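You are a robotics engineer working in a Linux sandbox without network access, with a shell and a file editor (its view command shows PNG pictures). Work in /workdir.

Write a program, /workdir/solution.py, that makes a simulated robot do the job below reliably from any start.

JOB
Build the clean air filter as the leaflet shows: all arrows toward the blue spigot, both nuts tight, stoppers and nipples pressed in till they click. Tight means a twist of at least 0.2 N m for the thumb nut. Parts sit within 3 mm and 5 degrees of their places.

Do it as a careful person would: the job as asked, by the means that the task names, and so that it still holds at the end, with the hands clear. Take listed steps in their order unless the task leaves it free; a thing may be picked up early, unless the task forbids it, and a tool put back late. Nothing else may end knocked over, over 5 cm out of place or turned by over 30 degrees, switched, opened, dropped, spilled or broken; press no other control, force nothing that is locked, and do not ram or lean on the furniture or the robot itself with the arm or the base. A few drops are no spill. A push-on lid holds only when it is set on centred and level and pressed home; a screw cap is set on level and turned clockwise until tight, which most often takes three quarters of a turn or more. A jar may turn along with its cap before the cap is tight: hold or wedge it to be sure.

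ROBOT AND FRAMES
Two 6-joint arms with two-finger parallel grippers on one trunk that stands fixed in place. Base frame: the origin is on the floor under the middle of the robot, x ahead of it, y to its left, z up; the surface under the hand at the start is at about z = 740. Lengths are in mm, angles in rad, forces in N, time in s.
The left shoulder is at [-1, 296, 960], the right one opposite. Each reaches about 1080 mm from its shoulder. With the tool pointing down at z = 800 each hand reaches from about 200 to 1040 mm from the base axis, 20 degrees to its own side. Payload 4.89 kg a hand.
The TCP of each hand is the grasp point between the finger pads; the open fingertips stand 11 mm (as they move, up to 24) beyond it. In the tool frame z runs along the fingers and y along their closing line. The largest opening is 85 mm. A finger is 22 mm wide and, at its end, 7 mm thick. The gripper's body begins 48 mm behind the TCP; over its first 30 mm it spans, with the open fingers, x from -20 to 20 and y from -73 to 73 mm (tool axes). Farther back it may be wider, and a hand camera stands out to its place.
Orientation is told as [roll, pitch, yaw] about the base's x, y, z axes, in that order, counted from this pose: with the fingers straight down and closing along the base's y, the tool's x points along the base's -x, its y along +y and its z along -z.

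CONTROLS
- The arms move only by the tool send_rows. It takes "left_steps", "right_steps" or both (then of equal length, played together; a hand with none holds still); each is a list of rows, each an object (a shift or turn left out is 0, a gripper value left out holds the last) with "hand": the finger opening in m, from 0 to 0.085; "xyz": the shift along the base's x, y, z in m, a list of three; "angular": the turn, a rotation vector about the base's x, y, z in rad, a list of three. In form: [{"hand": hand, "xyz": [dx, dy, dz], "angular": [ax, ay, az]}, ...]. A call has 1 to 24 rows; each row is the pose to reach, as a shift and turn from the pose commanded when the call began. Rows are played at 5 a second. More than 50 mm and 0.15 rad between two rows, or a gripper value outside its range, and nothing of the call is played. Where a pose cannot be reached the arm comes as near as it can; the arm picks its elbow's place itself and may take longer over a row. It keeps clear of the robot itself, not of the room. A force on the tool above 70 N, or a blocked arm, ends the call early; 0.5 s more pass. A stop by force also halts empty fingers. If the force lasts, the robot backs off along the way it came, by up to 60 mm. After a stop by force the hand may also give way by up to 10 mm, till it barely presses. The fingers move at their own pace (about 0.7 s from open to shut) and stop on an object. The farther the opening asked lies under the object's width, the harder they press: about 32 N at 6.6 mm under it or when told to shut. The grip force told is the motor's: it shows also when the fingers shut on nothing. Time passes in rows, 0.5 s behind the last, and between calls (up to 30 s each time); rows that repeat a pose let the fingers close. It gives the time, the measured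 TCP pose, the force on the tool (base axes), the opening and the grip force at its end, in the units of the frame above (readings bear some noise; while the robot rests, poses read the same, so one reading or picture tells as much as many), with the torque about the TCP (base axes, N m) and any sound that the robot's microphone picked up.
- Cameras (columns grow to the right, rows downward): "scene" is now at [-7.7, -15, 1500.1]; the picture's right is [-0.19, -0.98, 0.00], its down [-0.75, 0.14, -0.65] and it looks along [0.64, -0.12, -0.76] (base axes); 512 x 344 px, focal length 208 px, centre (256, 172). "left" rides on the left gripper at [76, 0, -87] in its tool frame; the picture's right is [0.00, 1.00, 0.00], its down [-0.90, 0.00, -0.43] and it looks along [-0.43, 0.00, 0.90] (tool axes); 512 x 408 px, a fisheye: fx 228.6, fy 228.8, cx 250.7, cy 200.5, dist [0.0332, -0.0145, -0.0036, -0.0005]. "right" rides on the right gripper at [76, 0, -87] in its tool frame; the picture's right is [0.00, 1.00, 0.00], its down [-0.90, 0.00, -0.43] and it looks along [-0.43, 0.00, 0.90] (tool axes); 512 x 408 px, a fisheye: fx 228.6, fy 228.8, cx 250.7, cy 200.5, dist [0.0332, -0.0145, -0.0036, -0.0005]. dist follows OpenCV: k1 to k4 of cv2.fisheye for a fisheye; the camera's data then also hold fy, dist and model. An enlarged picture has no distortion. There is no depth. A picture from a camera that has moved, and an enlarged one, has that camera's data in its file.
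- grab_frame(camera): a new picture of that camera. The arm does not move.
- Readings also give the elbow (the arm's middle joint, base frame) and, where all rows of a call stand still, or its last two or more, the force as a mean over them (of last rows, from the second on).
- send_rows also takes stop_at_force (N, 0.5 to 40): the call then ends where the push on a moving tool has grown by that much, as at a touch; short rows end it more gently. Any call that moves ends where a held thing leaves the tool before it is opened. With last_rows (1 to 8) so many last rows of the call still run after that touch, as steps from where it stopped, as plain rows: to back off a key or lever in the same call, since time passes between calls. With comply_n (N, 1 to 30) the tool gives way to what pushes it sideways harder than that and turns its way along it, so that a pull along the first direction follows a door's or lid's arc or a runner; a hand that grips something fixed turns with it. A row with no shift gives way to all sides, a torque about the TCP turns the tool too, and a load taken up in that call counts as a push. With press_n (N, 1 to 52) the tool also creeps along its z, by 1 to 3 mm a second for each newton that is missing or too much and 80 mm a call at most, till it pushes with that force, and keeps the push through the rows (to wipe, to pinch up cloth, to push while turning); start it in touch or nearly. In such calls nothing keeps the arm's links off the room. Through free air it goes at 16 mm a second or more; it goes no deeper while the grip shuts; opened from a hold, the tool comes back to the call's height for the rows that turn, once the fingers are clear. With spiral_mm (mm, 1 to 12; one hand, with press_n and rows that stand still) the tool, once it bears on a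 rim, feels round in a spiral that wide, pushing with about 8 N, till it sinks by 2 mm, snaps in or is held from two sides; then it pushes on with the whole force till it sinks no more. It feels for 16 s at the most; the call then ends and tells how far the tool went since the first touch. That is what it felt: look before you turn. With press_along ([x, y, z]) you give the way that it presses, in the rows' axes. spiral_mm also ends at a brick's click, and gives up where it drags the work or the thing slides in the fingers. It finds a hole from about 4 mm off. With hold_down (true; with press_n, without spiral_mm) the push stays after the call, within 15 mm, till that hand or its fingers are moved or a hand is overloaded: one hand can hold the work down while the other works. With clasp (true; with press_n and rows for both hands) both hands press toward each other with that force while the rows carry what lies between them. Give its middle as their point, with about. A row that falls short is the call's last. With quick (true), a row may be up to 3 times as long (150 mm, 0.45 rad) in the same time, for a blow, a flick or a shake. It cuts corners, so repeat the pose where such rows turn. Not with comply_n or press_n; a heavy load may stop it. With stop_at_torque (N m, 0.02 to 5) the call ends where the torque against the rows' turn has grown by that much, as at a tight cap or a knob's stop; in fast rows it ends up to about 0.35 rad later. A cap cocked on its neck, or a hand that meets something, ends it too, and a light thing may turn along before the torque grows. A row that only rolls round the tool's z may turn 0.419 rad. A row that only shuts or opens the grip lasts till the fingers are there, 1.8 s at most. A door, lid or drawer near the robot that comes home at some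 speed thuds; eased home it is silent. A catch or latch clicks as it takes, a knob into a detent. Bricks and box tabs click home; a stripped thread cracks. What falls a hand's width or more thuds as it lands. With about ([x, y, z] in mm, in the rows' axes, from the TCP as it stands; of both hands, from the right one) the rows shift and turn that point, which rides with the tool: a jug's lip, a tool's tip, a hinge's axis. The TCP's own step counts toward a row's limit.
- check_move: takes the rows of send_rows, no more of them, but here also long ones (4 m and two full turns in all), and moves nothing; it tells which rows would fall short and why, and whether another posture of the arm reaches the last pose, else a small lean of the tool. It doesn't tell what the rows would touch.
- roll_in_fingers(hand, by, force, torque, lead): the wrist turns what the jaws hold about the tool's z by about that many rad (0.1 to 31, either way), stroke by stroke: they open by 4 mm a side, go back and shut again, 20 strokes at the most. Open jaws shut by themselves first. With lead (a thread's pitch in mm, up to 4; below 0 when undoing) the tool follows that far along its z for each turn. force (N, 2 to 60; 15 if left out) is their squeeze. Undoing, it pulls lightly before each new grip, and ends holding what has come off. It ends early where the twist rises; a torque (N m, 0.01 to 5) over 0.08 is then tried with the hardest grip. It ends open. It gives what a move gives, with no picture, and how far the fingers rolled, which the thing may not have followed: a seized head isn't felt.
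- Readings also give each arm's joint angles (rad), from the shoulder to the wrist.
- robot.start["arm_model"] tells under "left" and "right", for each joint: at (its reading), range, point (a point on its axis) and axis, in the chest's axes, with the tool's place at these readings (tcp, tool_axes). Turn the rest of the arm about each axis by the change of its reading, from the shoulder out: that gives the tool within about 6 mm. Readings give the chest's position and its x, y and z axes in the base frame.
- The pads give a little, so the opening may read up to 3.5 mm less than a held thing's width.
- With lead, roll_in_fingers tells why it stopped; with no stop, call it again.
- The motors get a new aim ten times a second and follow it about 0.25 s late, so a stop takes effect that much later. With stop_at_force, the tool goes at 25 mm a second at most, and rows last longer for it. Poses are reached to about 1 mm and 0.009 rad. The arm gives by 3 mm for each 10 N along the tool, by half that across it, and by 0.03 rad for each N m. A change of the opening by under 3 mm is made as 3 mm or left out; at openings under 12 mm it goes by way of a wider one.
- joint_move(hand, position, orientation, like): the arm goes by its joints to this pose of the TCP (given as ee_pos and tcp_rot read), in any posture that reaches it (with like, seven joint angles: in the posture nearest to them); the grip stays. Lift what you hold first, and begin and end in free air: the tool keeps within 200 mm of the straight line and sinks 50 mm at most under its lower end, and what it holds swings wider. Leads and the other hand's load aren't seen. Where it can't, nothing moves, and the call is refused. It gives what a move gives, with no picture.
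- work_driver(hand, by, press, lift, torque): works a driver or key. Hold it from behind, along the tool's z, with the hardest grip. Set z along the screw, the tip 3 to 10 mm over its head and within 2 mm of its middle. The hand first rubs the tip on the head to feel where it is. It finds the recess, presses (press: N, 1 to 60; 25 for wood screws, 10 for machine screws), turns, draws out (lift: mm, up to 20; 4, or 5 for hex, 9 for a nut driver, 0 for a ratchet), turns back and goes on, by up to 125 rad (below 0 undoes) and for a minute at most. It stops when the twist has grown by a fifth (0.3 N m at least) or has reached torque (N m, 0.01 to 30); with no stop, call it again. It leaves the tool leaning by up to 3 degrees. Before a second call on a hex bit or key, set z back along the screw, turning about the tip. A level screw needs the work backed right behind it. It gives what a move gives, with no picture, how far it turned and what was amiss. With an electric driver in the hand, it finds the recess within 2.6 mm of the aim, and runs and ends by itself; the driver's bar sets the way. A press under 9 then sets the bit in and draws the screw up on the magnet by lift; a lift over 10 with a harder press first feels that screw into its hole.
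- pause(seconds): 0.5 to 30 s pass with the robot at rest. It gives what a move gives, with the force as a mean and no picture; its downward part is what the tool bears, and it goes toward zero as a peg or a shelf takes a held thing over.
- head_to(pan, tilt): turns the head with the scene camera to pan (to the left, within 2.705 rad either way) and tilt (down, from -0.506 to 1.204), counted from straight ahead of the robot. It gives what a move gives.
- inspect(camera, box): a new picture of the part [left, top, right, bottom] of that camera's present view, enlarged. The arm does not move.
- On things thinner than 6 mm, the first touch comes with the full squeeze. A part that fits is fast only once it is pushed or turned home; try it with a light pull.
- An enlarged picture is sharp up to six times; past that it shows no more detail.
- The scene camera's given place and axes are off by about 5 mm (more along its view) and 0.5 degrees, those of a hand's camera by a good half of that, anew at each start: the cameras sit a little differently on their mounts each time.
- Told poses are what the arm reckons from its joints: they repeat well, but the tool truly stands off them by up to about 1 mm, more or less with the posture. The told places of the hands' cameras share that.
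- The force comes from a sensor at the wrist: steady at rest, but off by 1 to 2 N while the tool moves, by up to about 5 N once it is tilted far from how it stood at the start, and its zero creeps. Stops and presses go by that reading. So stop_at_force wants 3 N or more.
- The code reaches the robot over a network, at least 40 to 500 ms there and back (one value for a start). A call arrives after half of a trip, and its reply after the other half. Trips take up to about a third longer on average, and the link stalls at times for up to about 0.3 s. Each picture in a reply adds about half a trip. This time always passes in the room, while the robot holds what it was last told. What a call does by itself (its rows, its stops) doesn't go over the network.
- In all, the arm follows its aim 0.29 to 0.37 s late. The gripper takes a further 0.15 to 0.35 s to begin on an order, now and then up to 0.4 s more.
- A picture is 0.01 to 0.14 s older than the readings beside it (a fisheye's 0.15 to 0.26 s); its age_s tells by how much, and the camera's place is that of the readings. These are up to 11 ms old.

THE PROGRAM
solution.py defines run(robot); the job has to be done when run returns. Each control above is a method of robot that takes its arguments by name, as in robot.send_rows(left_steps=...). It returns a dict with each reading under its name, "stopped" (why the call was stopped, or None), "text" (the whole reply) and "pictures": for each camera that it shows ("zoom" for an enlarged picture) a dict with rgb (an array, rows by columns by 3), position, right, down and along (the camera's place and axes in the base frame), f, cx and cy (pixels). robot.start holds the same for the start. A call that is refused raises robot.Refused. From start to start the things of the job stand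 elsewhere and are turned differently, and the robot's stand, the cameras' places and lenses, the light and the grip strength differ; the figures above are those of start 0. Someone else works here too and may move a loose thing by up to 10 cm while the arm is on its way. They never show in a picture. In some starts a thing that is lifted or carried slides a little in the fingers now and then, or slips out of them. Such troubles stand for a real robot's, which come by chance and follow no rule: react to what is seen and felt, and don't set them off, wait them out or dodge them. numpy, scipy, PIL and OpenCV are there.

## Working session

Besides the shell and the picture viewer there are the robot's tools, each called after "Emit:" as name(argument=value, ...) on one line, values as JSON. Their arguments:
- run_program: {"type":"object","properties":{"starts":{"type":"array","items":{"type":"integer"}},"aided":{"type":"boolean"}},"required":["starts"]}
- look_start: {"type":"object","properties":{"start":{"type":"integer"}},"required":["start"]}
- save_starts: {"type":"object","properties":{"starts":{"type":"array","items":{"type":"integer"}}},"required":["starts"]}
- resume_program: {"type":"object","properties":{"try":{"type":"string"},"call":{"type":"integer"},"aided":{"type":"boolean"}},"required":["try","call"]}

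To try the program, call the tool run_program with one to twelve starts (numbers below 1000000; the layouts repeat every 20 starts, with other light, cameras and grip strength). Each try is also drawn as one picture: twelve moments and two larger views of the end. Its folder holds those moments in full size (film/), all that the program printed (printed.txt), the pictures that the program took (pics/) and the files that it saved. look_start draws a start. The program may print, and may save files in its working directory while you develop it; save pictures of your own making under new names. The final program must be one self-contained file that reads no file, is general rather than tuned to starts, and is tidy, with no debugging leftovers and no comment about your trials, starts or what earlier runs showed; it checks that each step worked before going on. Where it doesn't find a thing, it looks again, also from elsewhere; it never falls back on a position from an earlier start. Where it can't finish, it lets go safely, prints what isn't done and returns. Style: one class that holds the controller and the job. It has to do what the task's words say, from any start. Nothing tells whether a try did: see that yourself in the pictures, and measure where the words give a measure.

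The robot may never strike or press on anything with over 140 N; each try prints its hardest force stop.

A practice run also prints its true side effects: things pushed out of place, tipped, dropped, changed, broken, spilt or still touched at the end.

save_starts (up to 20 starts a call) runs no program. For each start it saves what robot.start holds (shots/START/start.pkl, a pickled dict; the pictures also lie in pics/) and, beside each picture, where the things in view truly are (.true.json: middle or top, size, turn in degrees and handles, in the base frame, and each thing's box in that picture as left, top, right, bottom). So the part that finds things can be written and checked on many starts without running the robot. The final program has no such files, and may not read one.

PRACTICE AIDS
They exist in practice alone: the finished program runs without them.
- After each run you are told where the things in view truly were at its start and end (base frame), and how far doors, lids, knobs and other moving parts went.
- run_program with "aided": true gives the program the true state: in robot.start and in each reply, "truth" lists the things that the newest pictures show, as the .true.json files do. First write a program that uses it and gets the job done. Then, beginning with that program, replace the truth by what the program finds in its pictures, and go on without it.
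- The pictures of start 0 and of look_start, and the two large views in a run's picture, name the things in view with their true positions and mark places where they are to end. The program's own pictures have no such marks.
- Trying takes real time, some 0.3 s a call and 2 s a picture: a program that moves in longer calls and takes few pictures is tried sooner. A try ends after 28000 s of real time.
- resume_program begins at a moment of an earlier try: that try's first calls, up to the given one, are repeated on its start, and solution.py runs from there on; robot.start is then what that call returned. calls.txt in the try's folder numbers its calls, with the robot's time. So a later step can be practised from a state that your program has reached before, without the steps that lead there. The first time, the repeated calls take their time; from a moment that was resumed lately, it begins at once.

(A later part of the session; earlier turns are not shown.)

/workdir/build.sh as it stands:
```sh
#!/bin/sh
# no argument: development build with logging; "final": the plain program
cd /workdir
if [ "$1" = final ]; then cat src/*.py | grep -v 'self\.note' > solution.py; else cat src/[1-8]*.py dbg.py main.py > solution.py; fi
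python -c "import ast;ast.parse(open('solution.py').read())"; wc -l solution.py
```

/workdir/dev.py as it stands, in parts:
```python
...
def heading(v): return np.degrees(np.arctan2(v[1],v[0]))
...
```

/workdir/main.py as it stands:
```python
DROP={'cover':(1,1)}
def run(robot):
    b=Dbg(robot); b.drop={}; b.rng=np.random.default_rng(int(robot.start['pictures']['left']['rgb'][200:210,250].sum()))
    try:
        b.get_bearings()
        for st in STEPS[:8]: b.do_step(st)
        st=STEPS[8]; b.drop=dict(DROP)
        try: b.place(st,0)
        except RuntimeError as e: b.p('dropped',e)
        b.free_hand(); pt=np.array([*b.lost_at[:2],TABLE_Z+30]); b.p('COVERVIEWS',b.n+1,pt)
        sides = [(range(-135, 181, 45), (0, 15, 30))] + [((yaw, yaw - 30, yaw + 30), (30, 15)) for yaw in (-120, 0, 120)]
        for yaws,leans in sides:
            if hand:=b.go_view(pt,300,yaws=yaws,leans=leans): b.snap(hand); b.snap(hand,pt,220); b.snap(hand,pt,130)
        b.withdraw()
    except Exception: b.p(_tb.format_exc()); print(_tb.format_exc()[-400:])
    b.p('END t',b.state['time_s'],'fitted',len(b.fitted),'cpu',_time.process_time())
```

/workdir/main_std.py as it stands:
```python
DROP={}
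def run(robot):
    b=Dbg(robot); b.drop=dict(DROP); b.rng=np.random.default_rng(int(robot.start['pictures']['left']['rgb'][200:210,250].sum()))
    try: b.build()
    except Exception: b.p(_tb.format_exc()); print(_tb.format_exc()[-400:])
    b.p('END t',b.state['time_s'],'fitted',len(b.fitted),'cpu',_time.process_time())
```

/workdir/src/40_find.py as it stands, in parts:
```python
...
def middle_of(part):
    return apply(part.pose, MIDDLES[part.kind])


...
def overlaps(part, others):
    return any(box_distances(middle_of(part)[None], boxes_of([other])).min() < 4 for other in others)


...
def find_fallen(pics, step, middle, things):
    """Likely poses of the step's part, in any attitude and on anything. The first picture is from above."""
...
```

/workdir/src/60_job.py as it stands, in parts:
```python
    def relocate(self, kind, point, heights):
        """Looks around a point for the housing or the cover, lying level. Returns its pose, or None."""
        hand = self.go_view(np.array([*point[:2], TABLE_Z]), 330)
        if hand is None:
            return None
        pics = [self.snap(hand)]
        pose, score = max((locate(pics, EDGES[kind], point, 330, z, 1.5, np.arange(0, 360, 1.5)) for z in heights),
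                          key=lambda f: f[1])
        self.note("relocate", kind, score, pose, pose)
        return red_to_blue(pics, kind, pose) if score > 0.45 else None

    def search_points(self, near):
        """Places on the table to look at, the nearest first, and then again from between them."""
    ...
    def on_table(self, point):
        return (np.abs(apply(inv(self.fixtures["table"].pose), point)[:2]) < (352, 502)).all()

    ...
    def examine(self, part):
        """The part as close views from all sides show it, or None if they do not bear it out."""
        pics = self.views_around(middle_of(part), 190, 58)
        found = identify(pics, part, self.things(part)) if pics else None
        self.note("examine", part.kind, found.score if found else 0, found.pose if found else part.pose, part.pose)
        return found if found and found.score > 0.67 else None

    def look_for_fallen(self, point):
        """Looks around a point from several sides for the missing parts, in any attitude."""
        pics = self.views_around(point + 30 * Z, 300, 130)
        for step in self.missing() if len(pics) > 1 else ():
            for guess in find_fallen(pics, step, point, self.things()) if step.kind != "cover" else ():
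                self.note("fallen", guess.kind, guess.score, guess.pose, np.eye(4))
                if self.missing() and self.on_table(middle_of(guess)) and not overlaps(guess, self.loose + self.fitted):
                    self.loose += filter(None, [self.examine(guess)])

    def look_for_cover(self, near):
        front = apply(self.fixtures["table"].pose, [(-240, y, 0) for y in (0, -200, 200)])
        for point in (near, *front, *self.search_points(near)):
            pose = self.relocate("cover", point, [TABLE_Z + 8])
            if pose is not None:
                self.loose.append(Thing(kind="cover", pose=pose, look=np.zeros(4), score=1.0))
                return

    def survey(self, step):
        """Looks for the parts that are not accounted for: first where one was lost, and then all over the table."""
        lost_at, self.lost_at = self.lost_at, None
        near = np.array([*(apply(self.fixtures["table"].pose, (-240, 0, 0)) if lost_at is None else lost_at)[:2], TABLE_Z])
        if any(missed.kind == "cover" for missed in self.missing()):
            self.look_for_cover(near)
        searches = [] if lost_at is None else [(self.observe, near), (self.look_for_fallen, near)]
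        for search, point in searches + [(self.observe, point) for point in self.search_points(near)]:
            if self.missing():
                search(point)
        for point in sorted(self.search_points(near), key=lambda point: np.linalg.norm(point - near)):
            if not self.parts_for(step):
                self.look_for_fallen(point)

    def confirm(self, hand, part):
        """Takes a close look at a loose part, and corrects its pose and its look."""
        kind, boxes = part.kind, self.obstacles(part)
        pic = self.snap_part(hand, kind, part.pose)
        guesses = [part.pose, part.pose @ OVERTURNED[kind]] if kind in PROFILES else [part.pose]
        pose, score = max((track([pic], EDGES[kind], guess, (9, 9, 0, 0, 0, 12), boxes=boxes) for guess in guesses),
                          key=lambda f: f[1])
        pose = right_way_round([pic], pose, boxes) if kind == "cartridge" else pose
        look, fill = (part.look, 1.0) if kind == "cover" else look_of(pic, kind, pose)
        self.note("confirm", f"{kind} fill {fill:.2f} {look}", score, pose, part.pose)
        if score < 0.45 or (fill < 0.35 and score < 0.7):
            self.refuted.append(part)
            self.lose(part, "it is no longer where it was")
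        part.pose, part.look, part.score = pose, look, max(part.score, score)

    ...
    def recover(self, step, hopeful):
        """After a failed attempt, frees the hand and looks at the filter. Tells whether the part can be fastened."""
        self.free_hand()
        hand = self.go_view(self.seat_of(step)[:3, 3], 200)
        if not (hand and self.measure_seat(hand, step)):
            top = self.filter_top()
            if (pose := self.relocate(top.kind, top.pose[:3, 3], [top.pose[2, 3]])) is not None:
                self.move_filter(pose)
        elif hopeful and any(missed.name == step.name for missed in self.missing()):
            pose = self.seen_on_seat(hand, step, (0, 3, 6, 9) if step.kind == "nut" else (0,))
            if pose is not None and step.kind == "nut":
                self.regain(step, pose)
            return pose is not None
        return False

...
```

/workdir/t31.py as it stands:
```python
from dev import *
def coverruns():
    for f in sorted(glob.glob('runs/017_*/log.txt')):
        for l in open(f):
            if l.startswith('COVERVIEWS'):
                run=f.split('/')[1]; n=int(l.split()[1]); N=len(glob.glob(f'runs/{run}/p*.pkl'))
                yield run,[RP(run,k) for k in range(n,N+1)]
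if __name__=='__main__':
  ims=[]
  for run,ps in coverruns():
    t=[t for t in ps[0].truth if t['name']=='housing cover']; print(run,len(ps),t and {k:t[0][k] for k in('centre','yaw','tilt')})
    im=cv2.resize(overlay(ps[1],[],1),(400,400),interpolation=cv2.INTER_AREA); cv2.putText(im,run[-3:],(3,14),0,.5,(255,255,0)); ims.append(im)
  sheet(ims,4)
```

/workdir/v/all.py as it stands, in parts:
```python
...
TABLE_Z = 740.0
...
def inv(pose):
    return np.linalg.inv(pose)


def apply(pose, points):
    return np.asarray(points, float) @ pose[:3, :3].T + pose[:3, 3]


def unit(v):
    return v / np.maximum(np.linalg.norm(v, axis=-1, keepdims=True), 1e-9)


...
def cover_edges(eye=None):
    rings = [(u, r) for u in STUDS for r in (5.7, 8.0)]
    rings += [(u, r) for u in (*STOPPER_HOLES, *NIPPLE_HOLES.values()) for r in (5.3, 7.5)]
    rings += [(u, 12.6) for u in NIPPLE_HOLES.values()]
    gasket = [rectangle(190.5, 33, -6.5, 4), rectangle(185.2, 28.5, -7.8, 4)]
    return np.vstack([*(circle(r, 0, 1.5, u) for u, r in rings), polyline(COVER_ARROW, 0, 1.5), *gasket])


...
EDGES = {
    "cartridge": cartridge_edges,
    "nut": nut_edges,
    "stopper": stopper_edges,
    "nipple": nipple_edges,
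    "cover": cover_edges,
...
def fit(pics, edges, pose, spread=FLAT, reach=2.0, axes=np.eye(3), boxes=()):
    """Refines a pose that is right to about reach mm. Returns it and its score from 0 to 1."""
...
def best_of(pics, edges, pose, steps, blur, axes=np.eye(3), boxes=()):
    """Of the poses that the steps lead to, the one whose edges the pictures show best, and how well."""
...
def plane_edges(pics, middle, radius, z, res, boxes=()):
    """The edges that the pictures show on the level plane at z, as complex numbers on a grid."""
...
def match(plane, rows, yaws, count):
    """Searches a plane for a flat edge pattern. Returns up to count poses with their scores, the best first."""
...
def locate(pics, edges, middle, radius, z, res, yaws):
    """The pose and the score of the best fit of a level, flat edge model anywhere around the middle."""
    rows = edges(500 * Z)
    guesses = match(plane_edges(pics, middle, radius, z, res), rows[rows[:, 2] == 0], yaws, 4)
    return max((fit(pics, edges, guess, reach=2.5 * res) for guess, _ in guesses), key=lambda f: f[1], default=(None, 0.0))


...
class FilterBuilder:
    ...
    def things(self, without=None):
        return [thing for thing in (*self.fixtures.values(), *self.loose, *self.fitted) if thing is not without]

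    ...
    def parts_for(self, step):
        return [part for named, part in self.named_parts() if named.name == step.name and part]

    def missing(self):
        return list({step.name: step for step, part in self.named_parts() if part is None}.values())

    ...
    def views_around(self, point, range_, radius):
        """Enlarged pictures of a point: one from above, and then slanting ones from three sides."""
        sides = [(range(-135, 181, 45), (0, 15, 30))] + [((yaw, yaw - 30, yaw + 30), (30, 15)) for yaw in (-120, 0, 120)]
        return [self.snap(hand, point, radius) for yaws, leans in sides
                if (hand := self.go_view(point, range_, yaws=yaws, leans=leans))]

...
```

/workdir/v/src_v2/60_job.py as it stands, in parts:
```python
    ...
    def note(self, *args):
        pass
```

View /workdir/v/a.png

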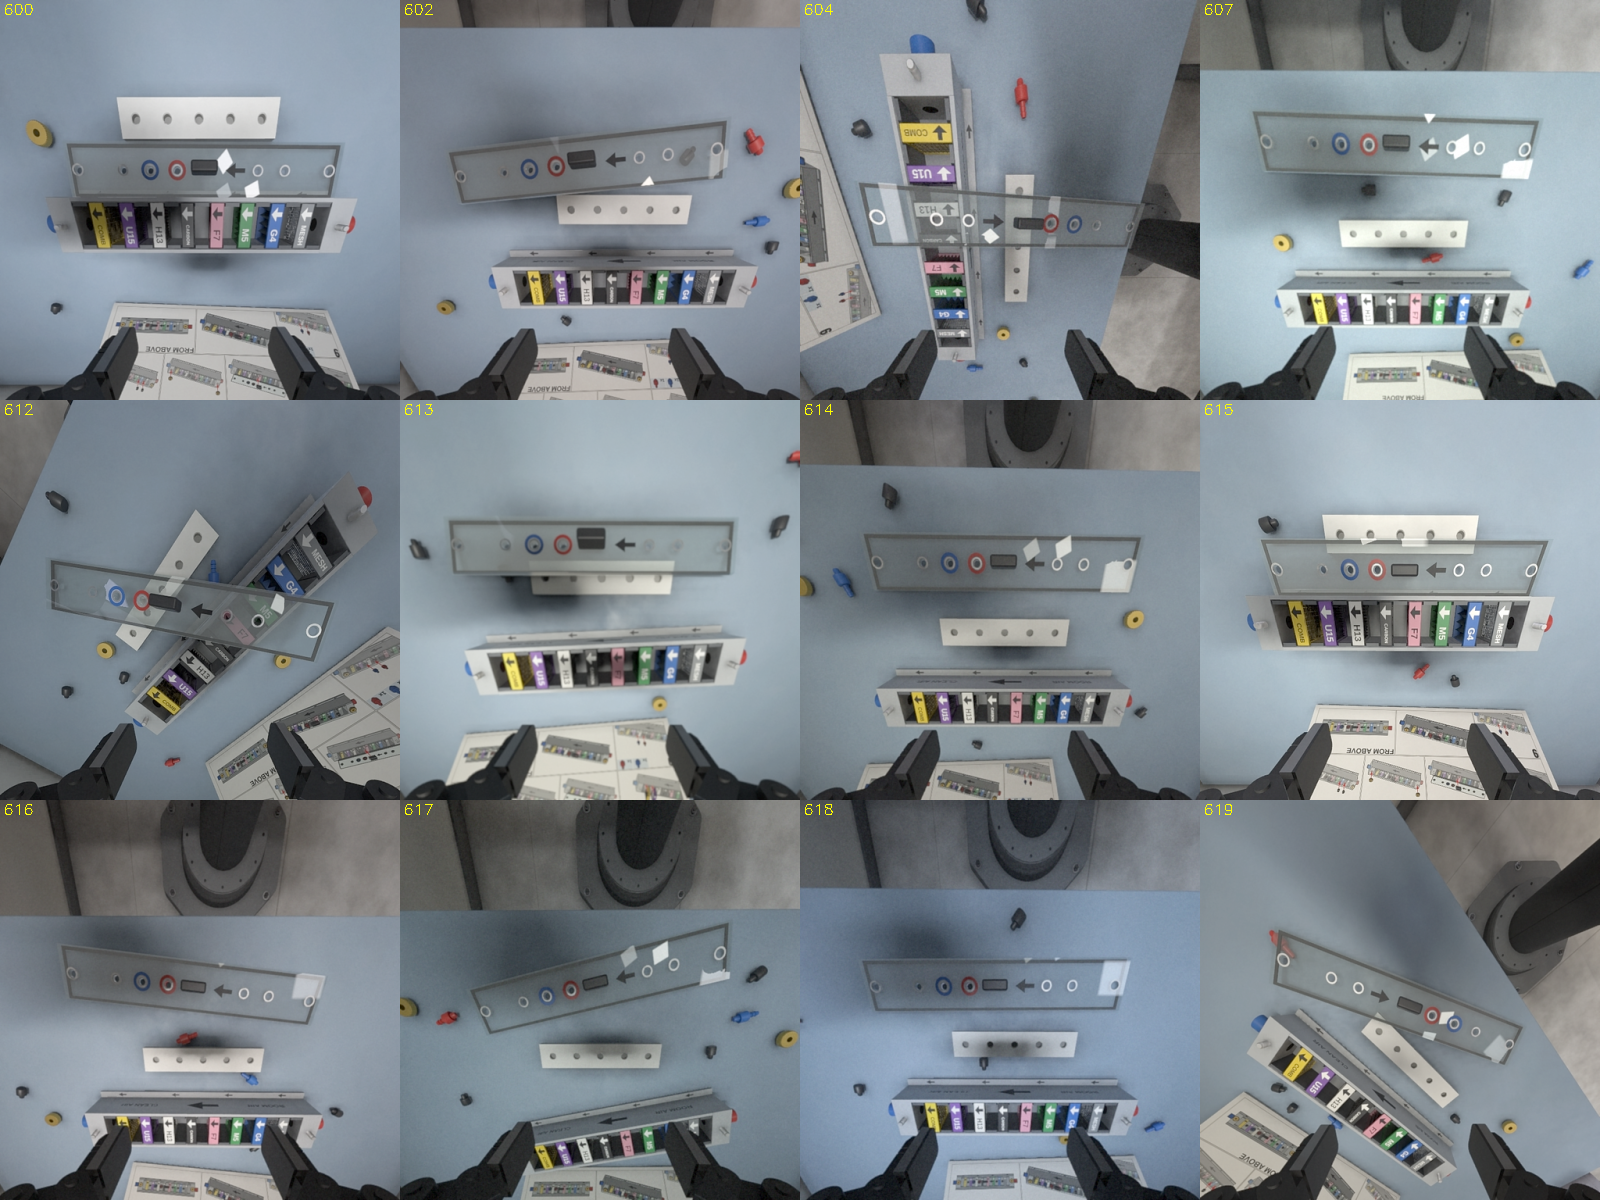

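```bash
cd /workdir && cat >> src/40_find.py <<'E'

def find_leaning_cover(pics, middle):
    """The cover, face up and maybe leaning on something, or None. The first picture is from above."""
    rows = cover_edges()
    inner, spread, fits = rows[np.abs(rows[:, 0] - 15) < 100], (4, 4, 4, 5, 5, 3), []
    for height in (15, 45, 75):
        plane = plane_edges(pics[:1], middle, 150, TABLE_Z + height, 1.5)
        for guess, _ in match(plane, inner[inner[:, 2] == 0], range(0, 360, 3), 3):
            ray = unit(apply(inv(guess), pics[0].pose[:3, 3]))
            steps = [(*ray * d, a, b, 0) for d, a, b in product(range(-24, 25, 4), range(-32, 33, 8), range(-24, 25, 4))]
            pose, _ = best_of(pics, lambda eye: inner, guess, steps, 3.0, guess[:3, :3])
            pose, _ = fit(pics, lambda eye: inner, pose, spread, 4.0)
            fits.append(fit(pics, cover_edges, pose, spread, 3.0))
    pose, score = max(fits, key=lambda f: f[1], default=(None, 0.0))
    return Thing(kind="cover", pose=pose, look=np.zeros(4), score=score) if score > 0.3 else None

E
cat > t32.py <<'E'
from t31 import *
import sys
for run,ps in coverruns():
    t=[t for t in ps[0].truth if t['name']=='housing cover'][0]
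    pics=ps[int(sys.argv[1])::3]; t0=time.time()
    r=find_leaning_cover(pics,pics[0].point)
    print(run[-3:],r and f"{r.score:.2f} err {apply(r.pose,(0,0,7))-t['centre']} yaw {heading(r.pose[:3,0])-t['yaw']:.1f} tilt {np.degrees(np.arccos(r.pose[2,2])):.1f} vs {t['tilt']}",f'{time.time()-t0:.0f}s',flush=True)
E
(python t32.py 1 > v/c1.txt 2>&1 &); sleep 2; python t32.py 2; sleep 6; echo; cat v/c1.txt
```

```text
600 0.78 err [-0.99  0.57 -0.13] yaw -0.0 tilt 7.5 vs 8 4s
602 0.81 err [-1.28  1.67  0.62] yaw -0.8 tilt 10.4 vs 10 4s
604 0.77 err [-0.14  0.12 -0.64] yaw -0.8 tilt 14.5 vs 15 4s
607 0.86 err [0.77 0.2  0.03] yaw -0.2 tilt 0.1 vs 0 4s
612 0.80 err [-0.66  0.5   0.67] yaw 0.0 tilt 17.8 vs 18 4s
613 0.74 err [-1.22  1.04  0.36] yaw -0.3 tilt 19.0 vs 19 3s
614 0.90 err [-0.43 -0.    0.24] yaw -0.1 tilt 0.0 vs 0 4s
615 0.79 err [ 0.49 -1.79  0.15] yaw -0.3 tilt 8.9 vs 9 4s
616 0.86 err [ 0.67  1.15 -0.34] yaw 0.1 tilt 0.2 vs 0 3s
617 0.88 err [0.22 0.32 0.08] yaw -0.2 tilt 0.2 vs 0 3s
618 0.86 err [ 1.03 -0.65 -0.23] yaw -0.2 tilt 0.3 vs 0 3s
619 0.89 err [0.69 0.71 0.3 ] yaw 0.1 tilt 7.7 vs 8 3s

600 0.70 err [1.   0.53 0.4 ] yaw -0.1 tilt 7.1 vs 8 4s
602 0.79 err [-1.22  1.64  0.39] yaw -0.8 tilt 10.3 vs 10 4s
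604 0.80 err [-0.16  0.1  -0.66] yaw -0.8 tilt 14.5 vs 15 3s
607 0.85 err [0.83 0.06 0.1 ] yaw -0.2 tilt 0.0 vs 0 3s
612 0.80 err [-0.53  0.38  0.7 ] yaw 0.0 tilt 17.7 vs 18 4s
613 0.76 err [-1.15  0.95  0.18] yaw -0.3 tilt 18.8 vs 19 5s
614 0.87 err [-0.32 -0.05  0.47] yaw -0.1 tilt 0.1 vs 0 3s
615 0.80 err [ 0.67 -1.81  0.1 ] yaw -0.3 tilt 9.1 vs 9 3s
616 0.84 err [ 0.67  1.09 -0.3 ] yaw 0.1 tilt 0.4 vs 0 3s
617 0.87 err [0.31 0.32 0.28] yaw -0.2 tilt 0.2 vs 0 3s
618 0.83 err [ 1.04 -0.7   0.13] yaw -0.2 tilt 0.4 vs 0 3s
619 0.83 err [0.69 0.78 0.47] yaw 0.1 tilt 7.7 vs 8 4s
```

```bash
cd /workdir && python - <<'E'
def sub(f,a,b):
    s=open(f).read(); assert s.count(a)==1,(f,a,s.count(a)); open(f,'w').write(s.replace(a,b))
sub('src/40_find.py','''    return Thing(kind="cover", pose=pose, look=np.zeros(4), score=score) if score > 0.3 else None
''','''    return cover_at(pose) if score > 0.55 else None
''')
sub('src/40_find.py','''def find_leaning_cover(pics, middle):''','''def cover_at(pose):
    return Thing(kind="cover", pose=pose, look=np.zeros(4), score=1.0)


def find_leaning_cover(pics, middle):''')
s=open('src/60_job.py').read()
a,b=s.index('    def look_for_fallen'),s.index('    def confirm')
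s=s[:a]+'''    def look_for_fallen(self, point):
        """Looks around a point from several sides for the missing parts, in any attitude."""
        pics = self.views_around(point + 30 * Z, 300, 130)
        for step in self.missing() if len(pics) > 1 else ():
            if step.kind == "cover":
                self.loose += filter(None, [find_leaning_cover(pics, point)])
                continue
            for guess in find_fallen(pics, step, point, self.things()):
                self.note("fallen", guess.kind, guess.score, guess.pose, np.eye(4))
                if self.missing() and self.on_table(middle_of(guess)) and not overlaps(guess, self.loose + self.fitted):
                    self.loose += filter(None, [self.examine(guess)])

    def look_for_cover(self, near):
        """Looks all over the table for the cover, if it is missing."""
        front = apply(self.fixtures["table"].pose, [(-240, y, 0) for y in (0, -200, 200)])
        for point in (*front, *self.search_points(near)):
            if any(step.kind == "cover" for step in self.missing()):
                pose = self.relocate("cover", point, TABLE_Z + 8)
                self.loose += [] if pose is None else [cover_at(pose)]

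    def survey(self, step):
        """Looks for the parts that are not accounted for: first where one was lost, and then all over the table."""
        lost_at, self.lost_at = self.lost_at, None
        near = np.array([*(apply(self.fixtures["table"].pose, (-240, 0, 0)) if lost_at is None else lost_at)[:2], TABLE_Z])
        nearby = [] if lost_at is None else [self.observe, self.look_for_fallen][step.kind == "cover":]
        searches = [(search, near) for search in (*nearby, self.look_for_cover)]
        for search, point in searches + [(self.observe, point) for point in self.search_points(near)]:
            if self.missing():
                search(point)
        for point in sorted(self.search_points(near), key=lambda point: np.linalg.norm(point - near)):
            if not self.parts_for(step):
                self.look_for_fallen(point)

'''+s[b:]
open('src/60_job.py','w').write(s)
sub('src/60_job.py','def relocate(self, kind, point, heights):','def relocate(self, kind, point, z):')
sub('src/60_job.py','lying level. Returns','lying level at z. Returns')
sub('src/60_job.py','''        pose, score = max((locate(pics, EDGES[kind], point, 330, z, 1.5, np.arange(0, 360, 1.5)) for z in heights),
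                          key=lambda f: f[1])
''','''        pose, score = locate(pics, EDGES[kind], point, 330, z, 1.5, np.arange(0, 360, 1.5))
''')
sub('src/60_job.py','top.pose[:3, 3], [top.pose[2, 3]])','top.pose[:3, 3], top.pose[2, 3])')
E
cp main_std.py main.py; sed -i "1s/.*/DROP={'stopper':(0.25,1),'nipple':(0.3,1),'nut':(0.4,1),'cartridge':(0.1,1),'cover':(0.7,1)}/" main.py; ./build.sh; grep -h " relocate " runs/01[4-6]*/log.txt | awk '{print $6}' | sort -n | tr '\n' ' '
```

```text
1877 solution.py
0.74 0.75 0.76 0.76 0.77 0.78 0.78 0.78 0.79 0.79 0.79 0.79 0.80 0.80 0.80 0.80 0.81 0.81 0.81 0.81 0.82 0.82 0.82 0.82 0.82 0.83 0.83 0.83 0.83 0.84 0.84 0.85 0.85 0.85 0.86 0.86 0.87 
```

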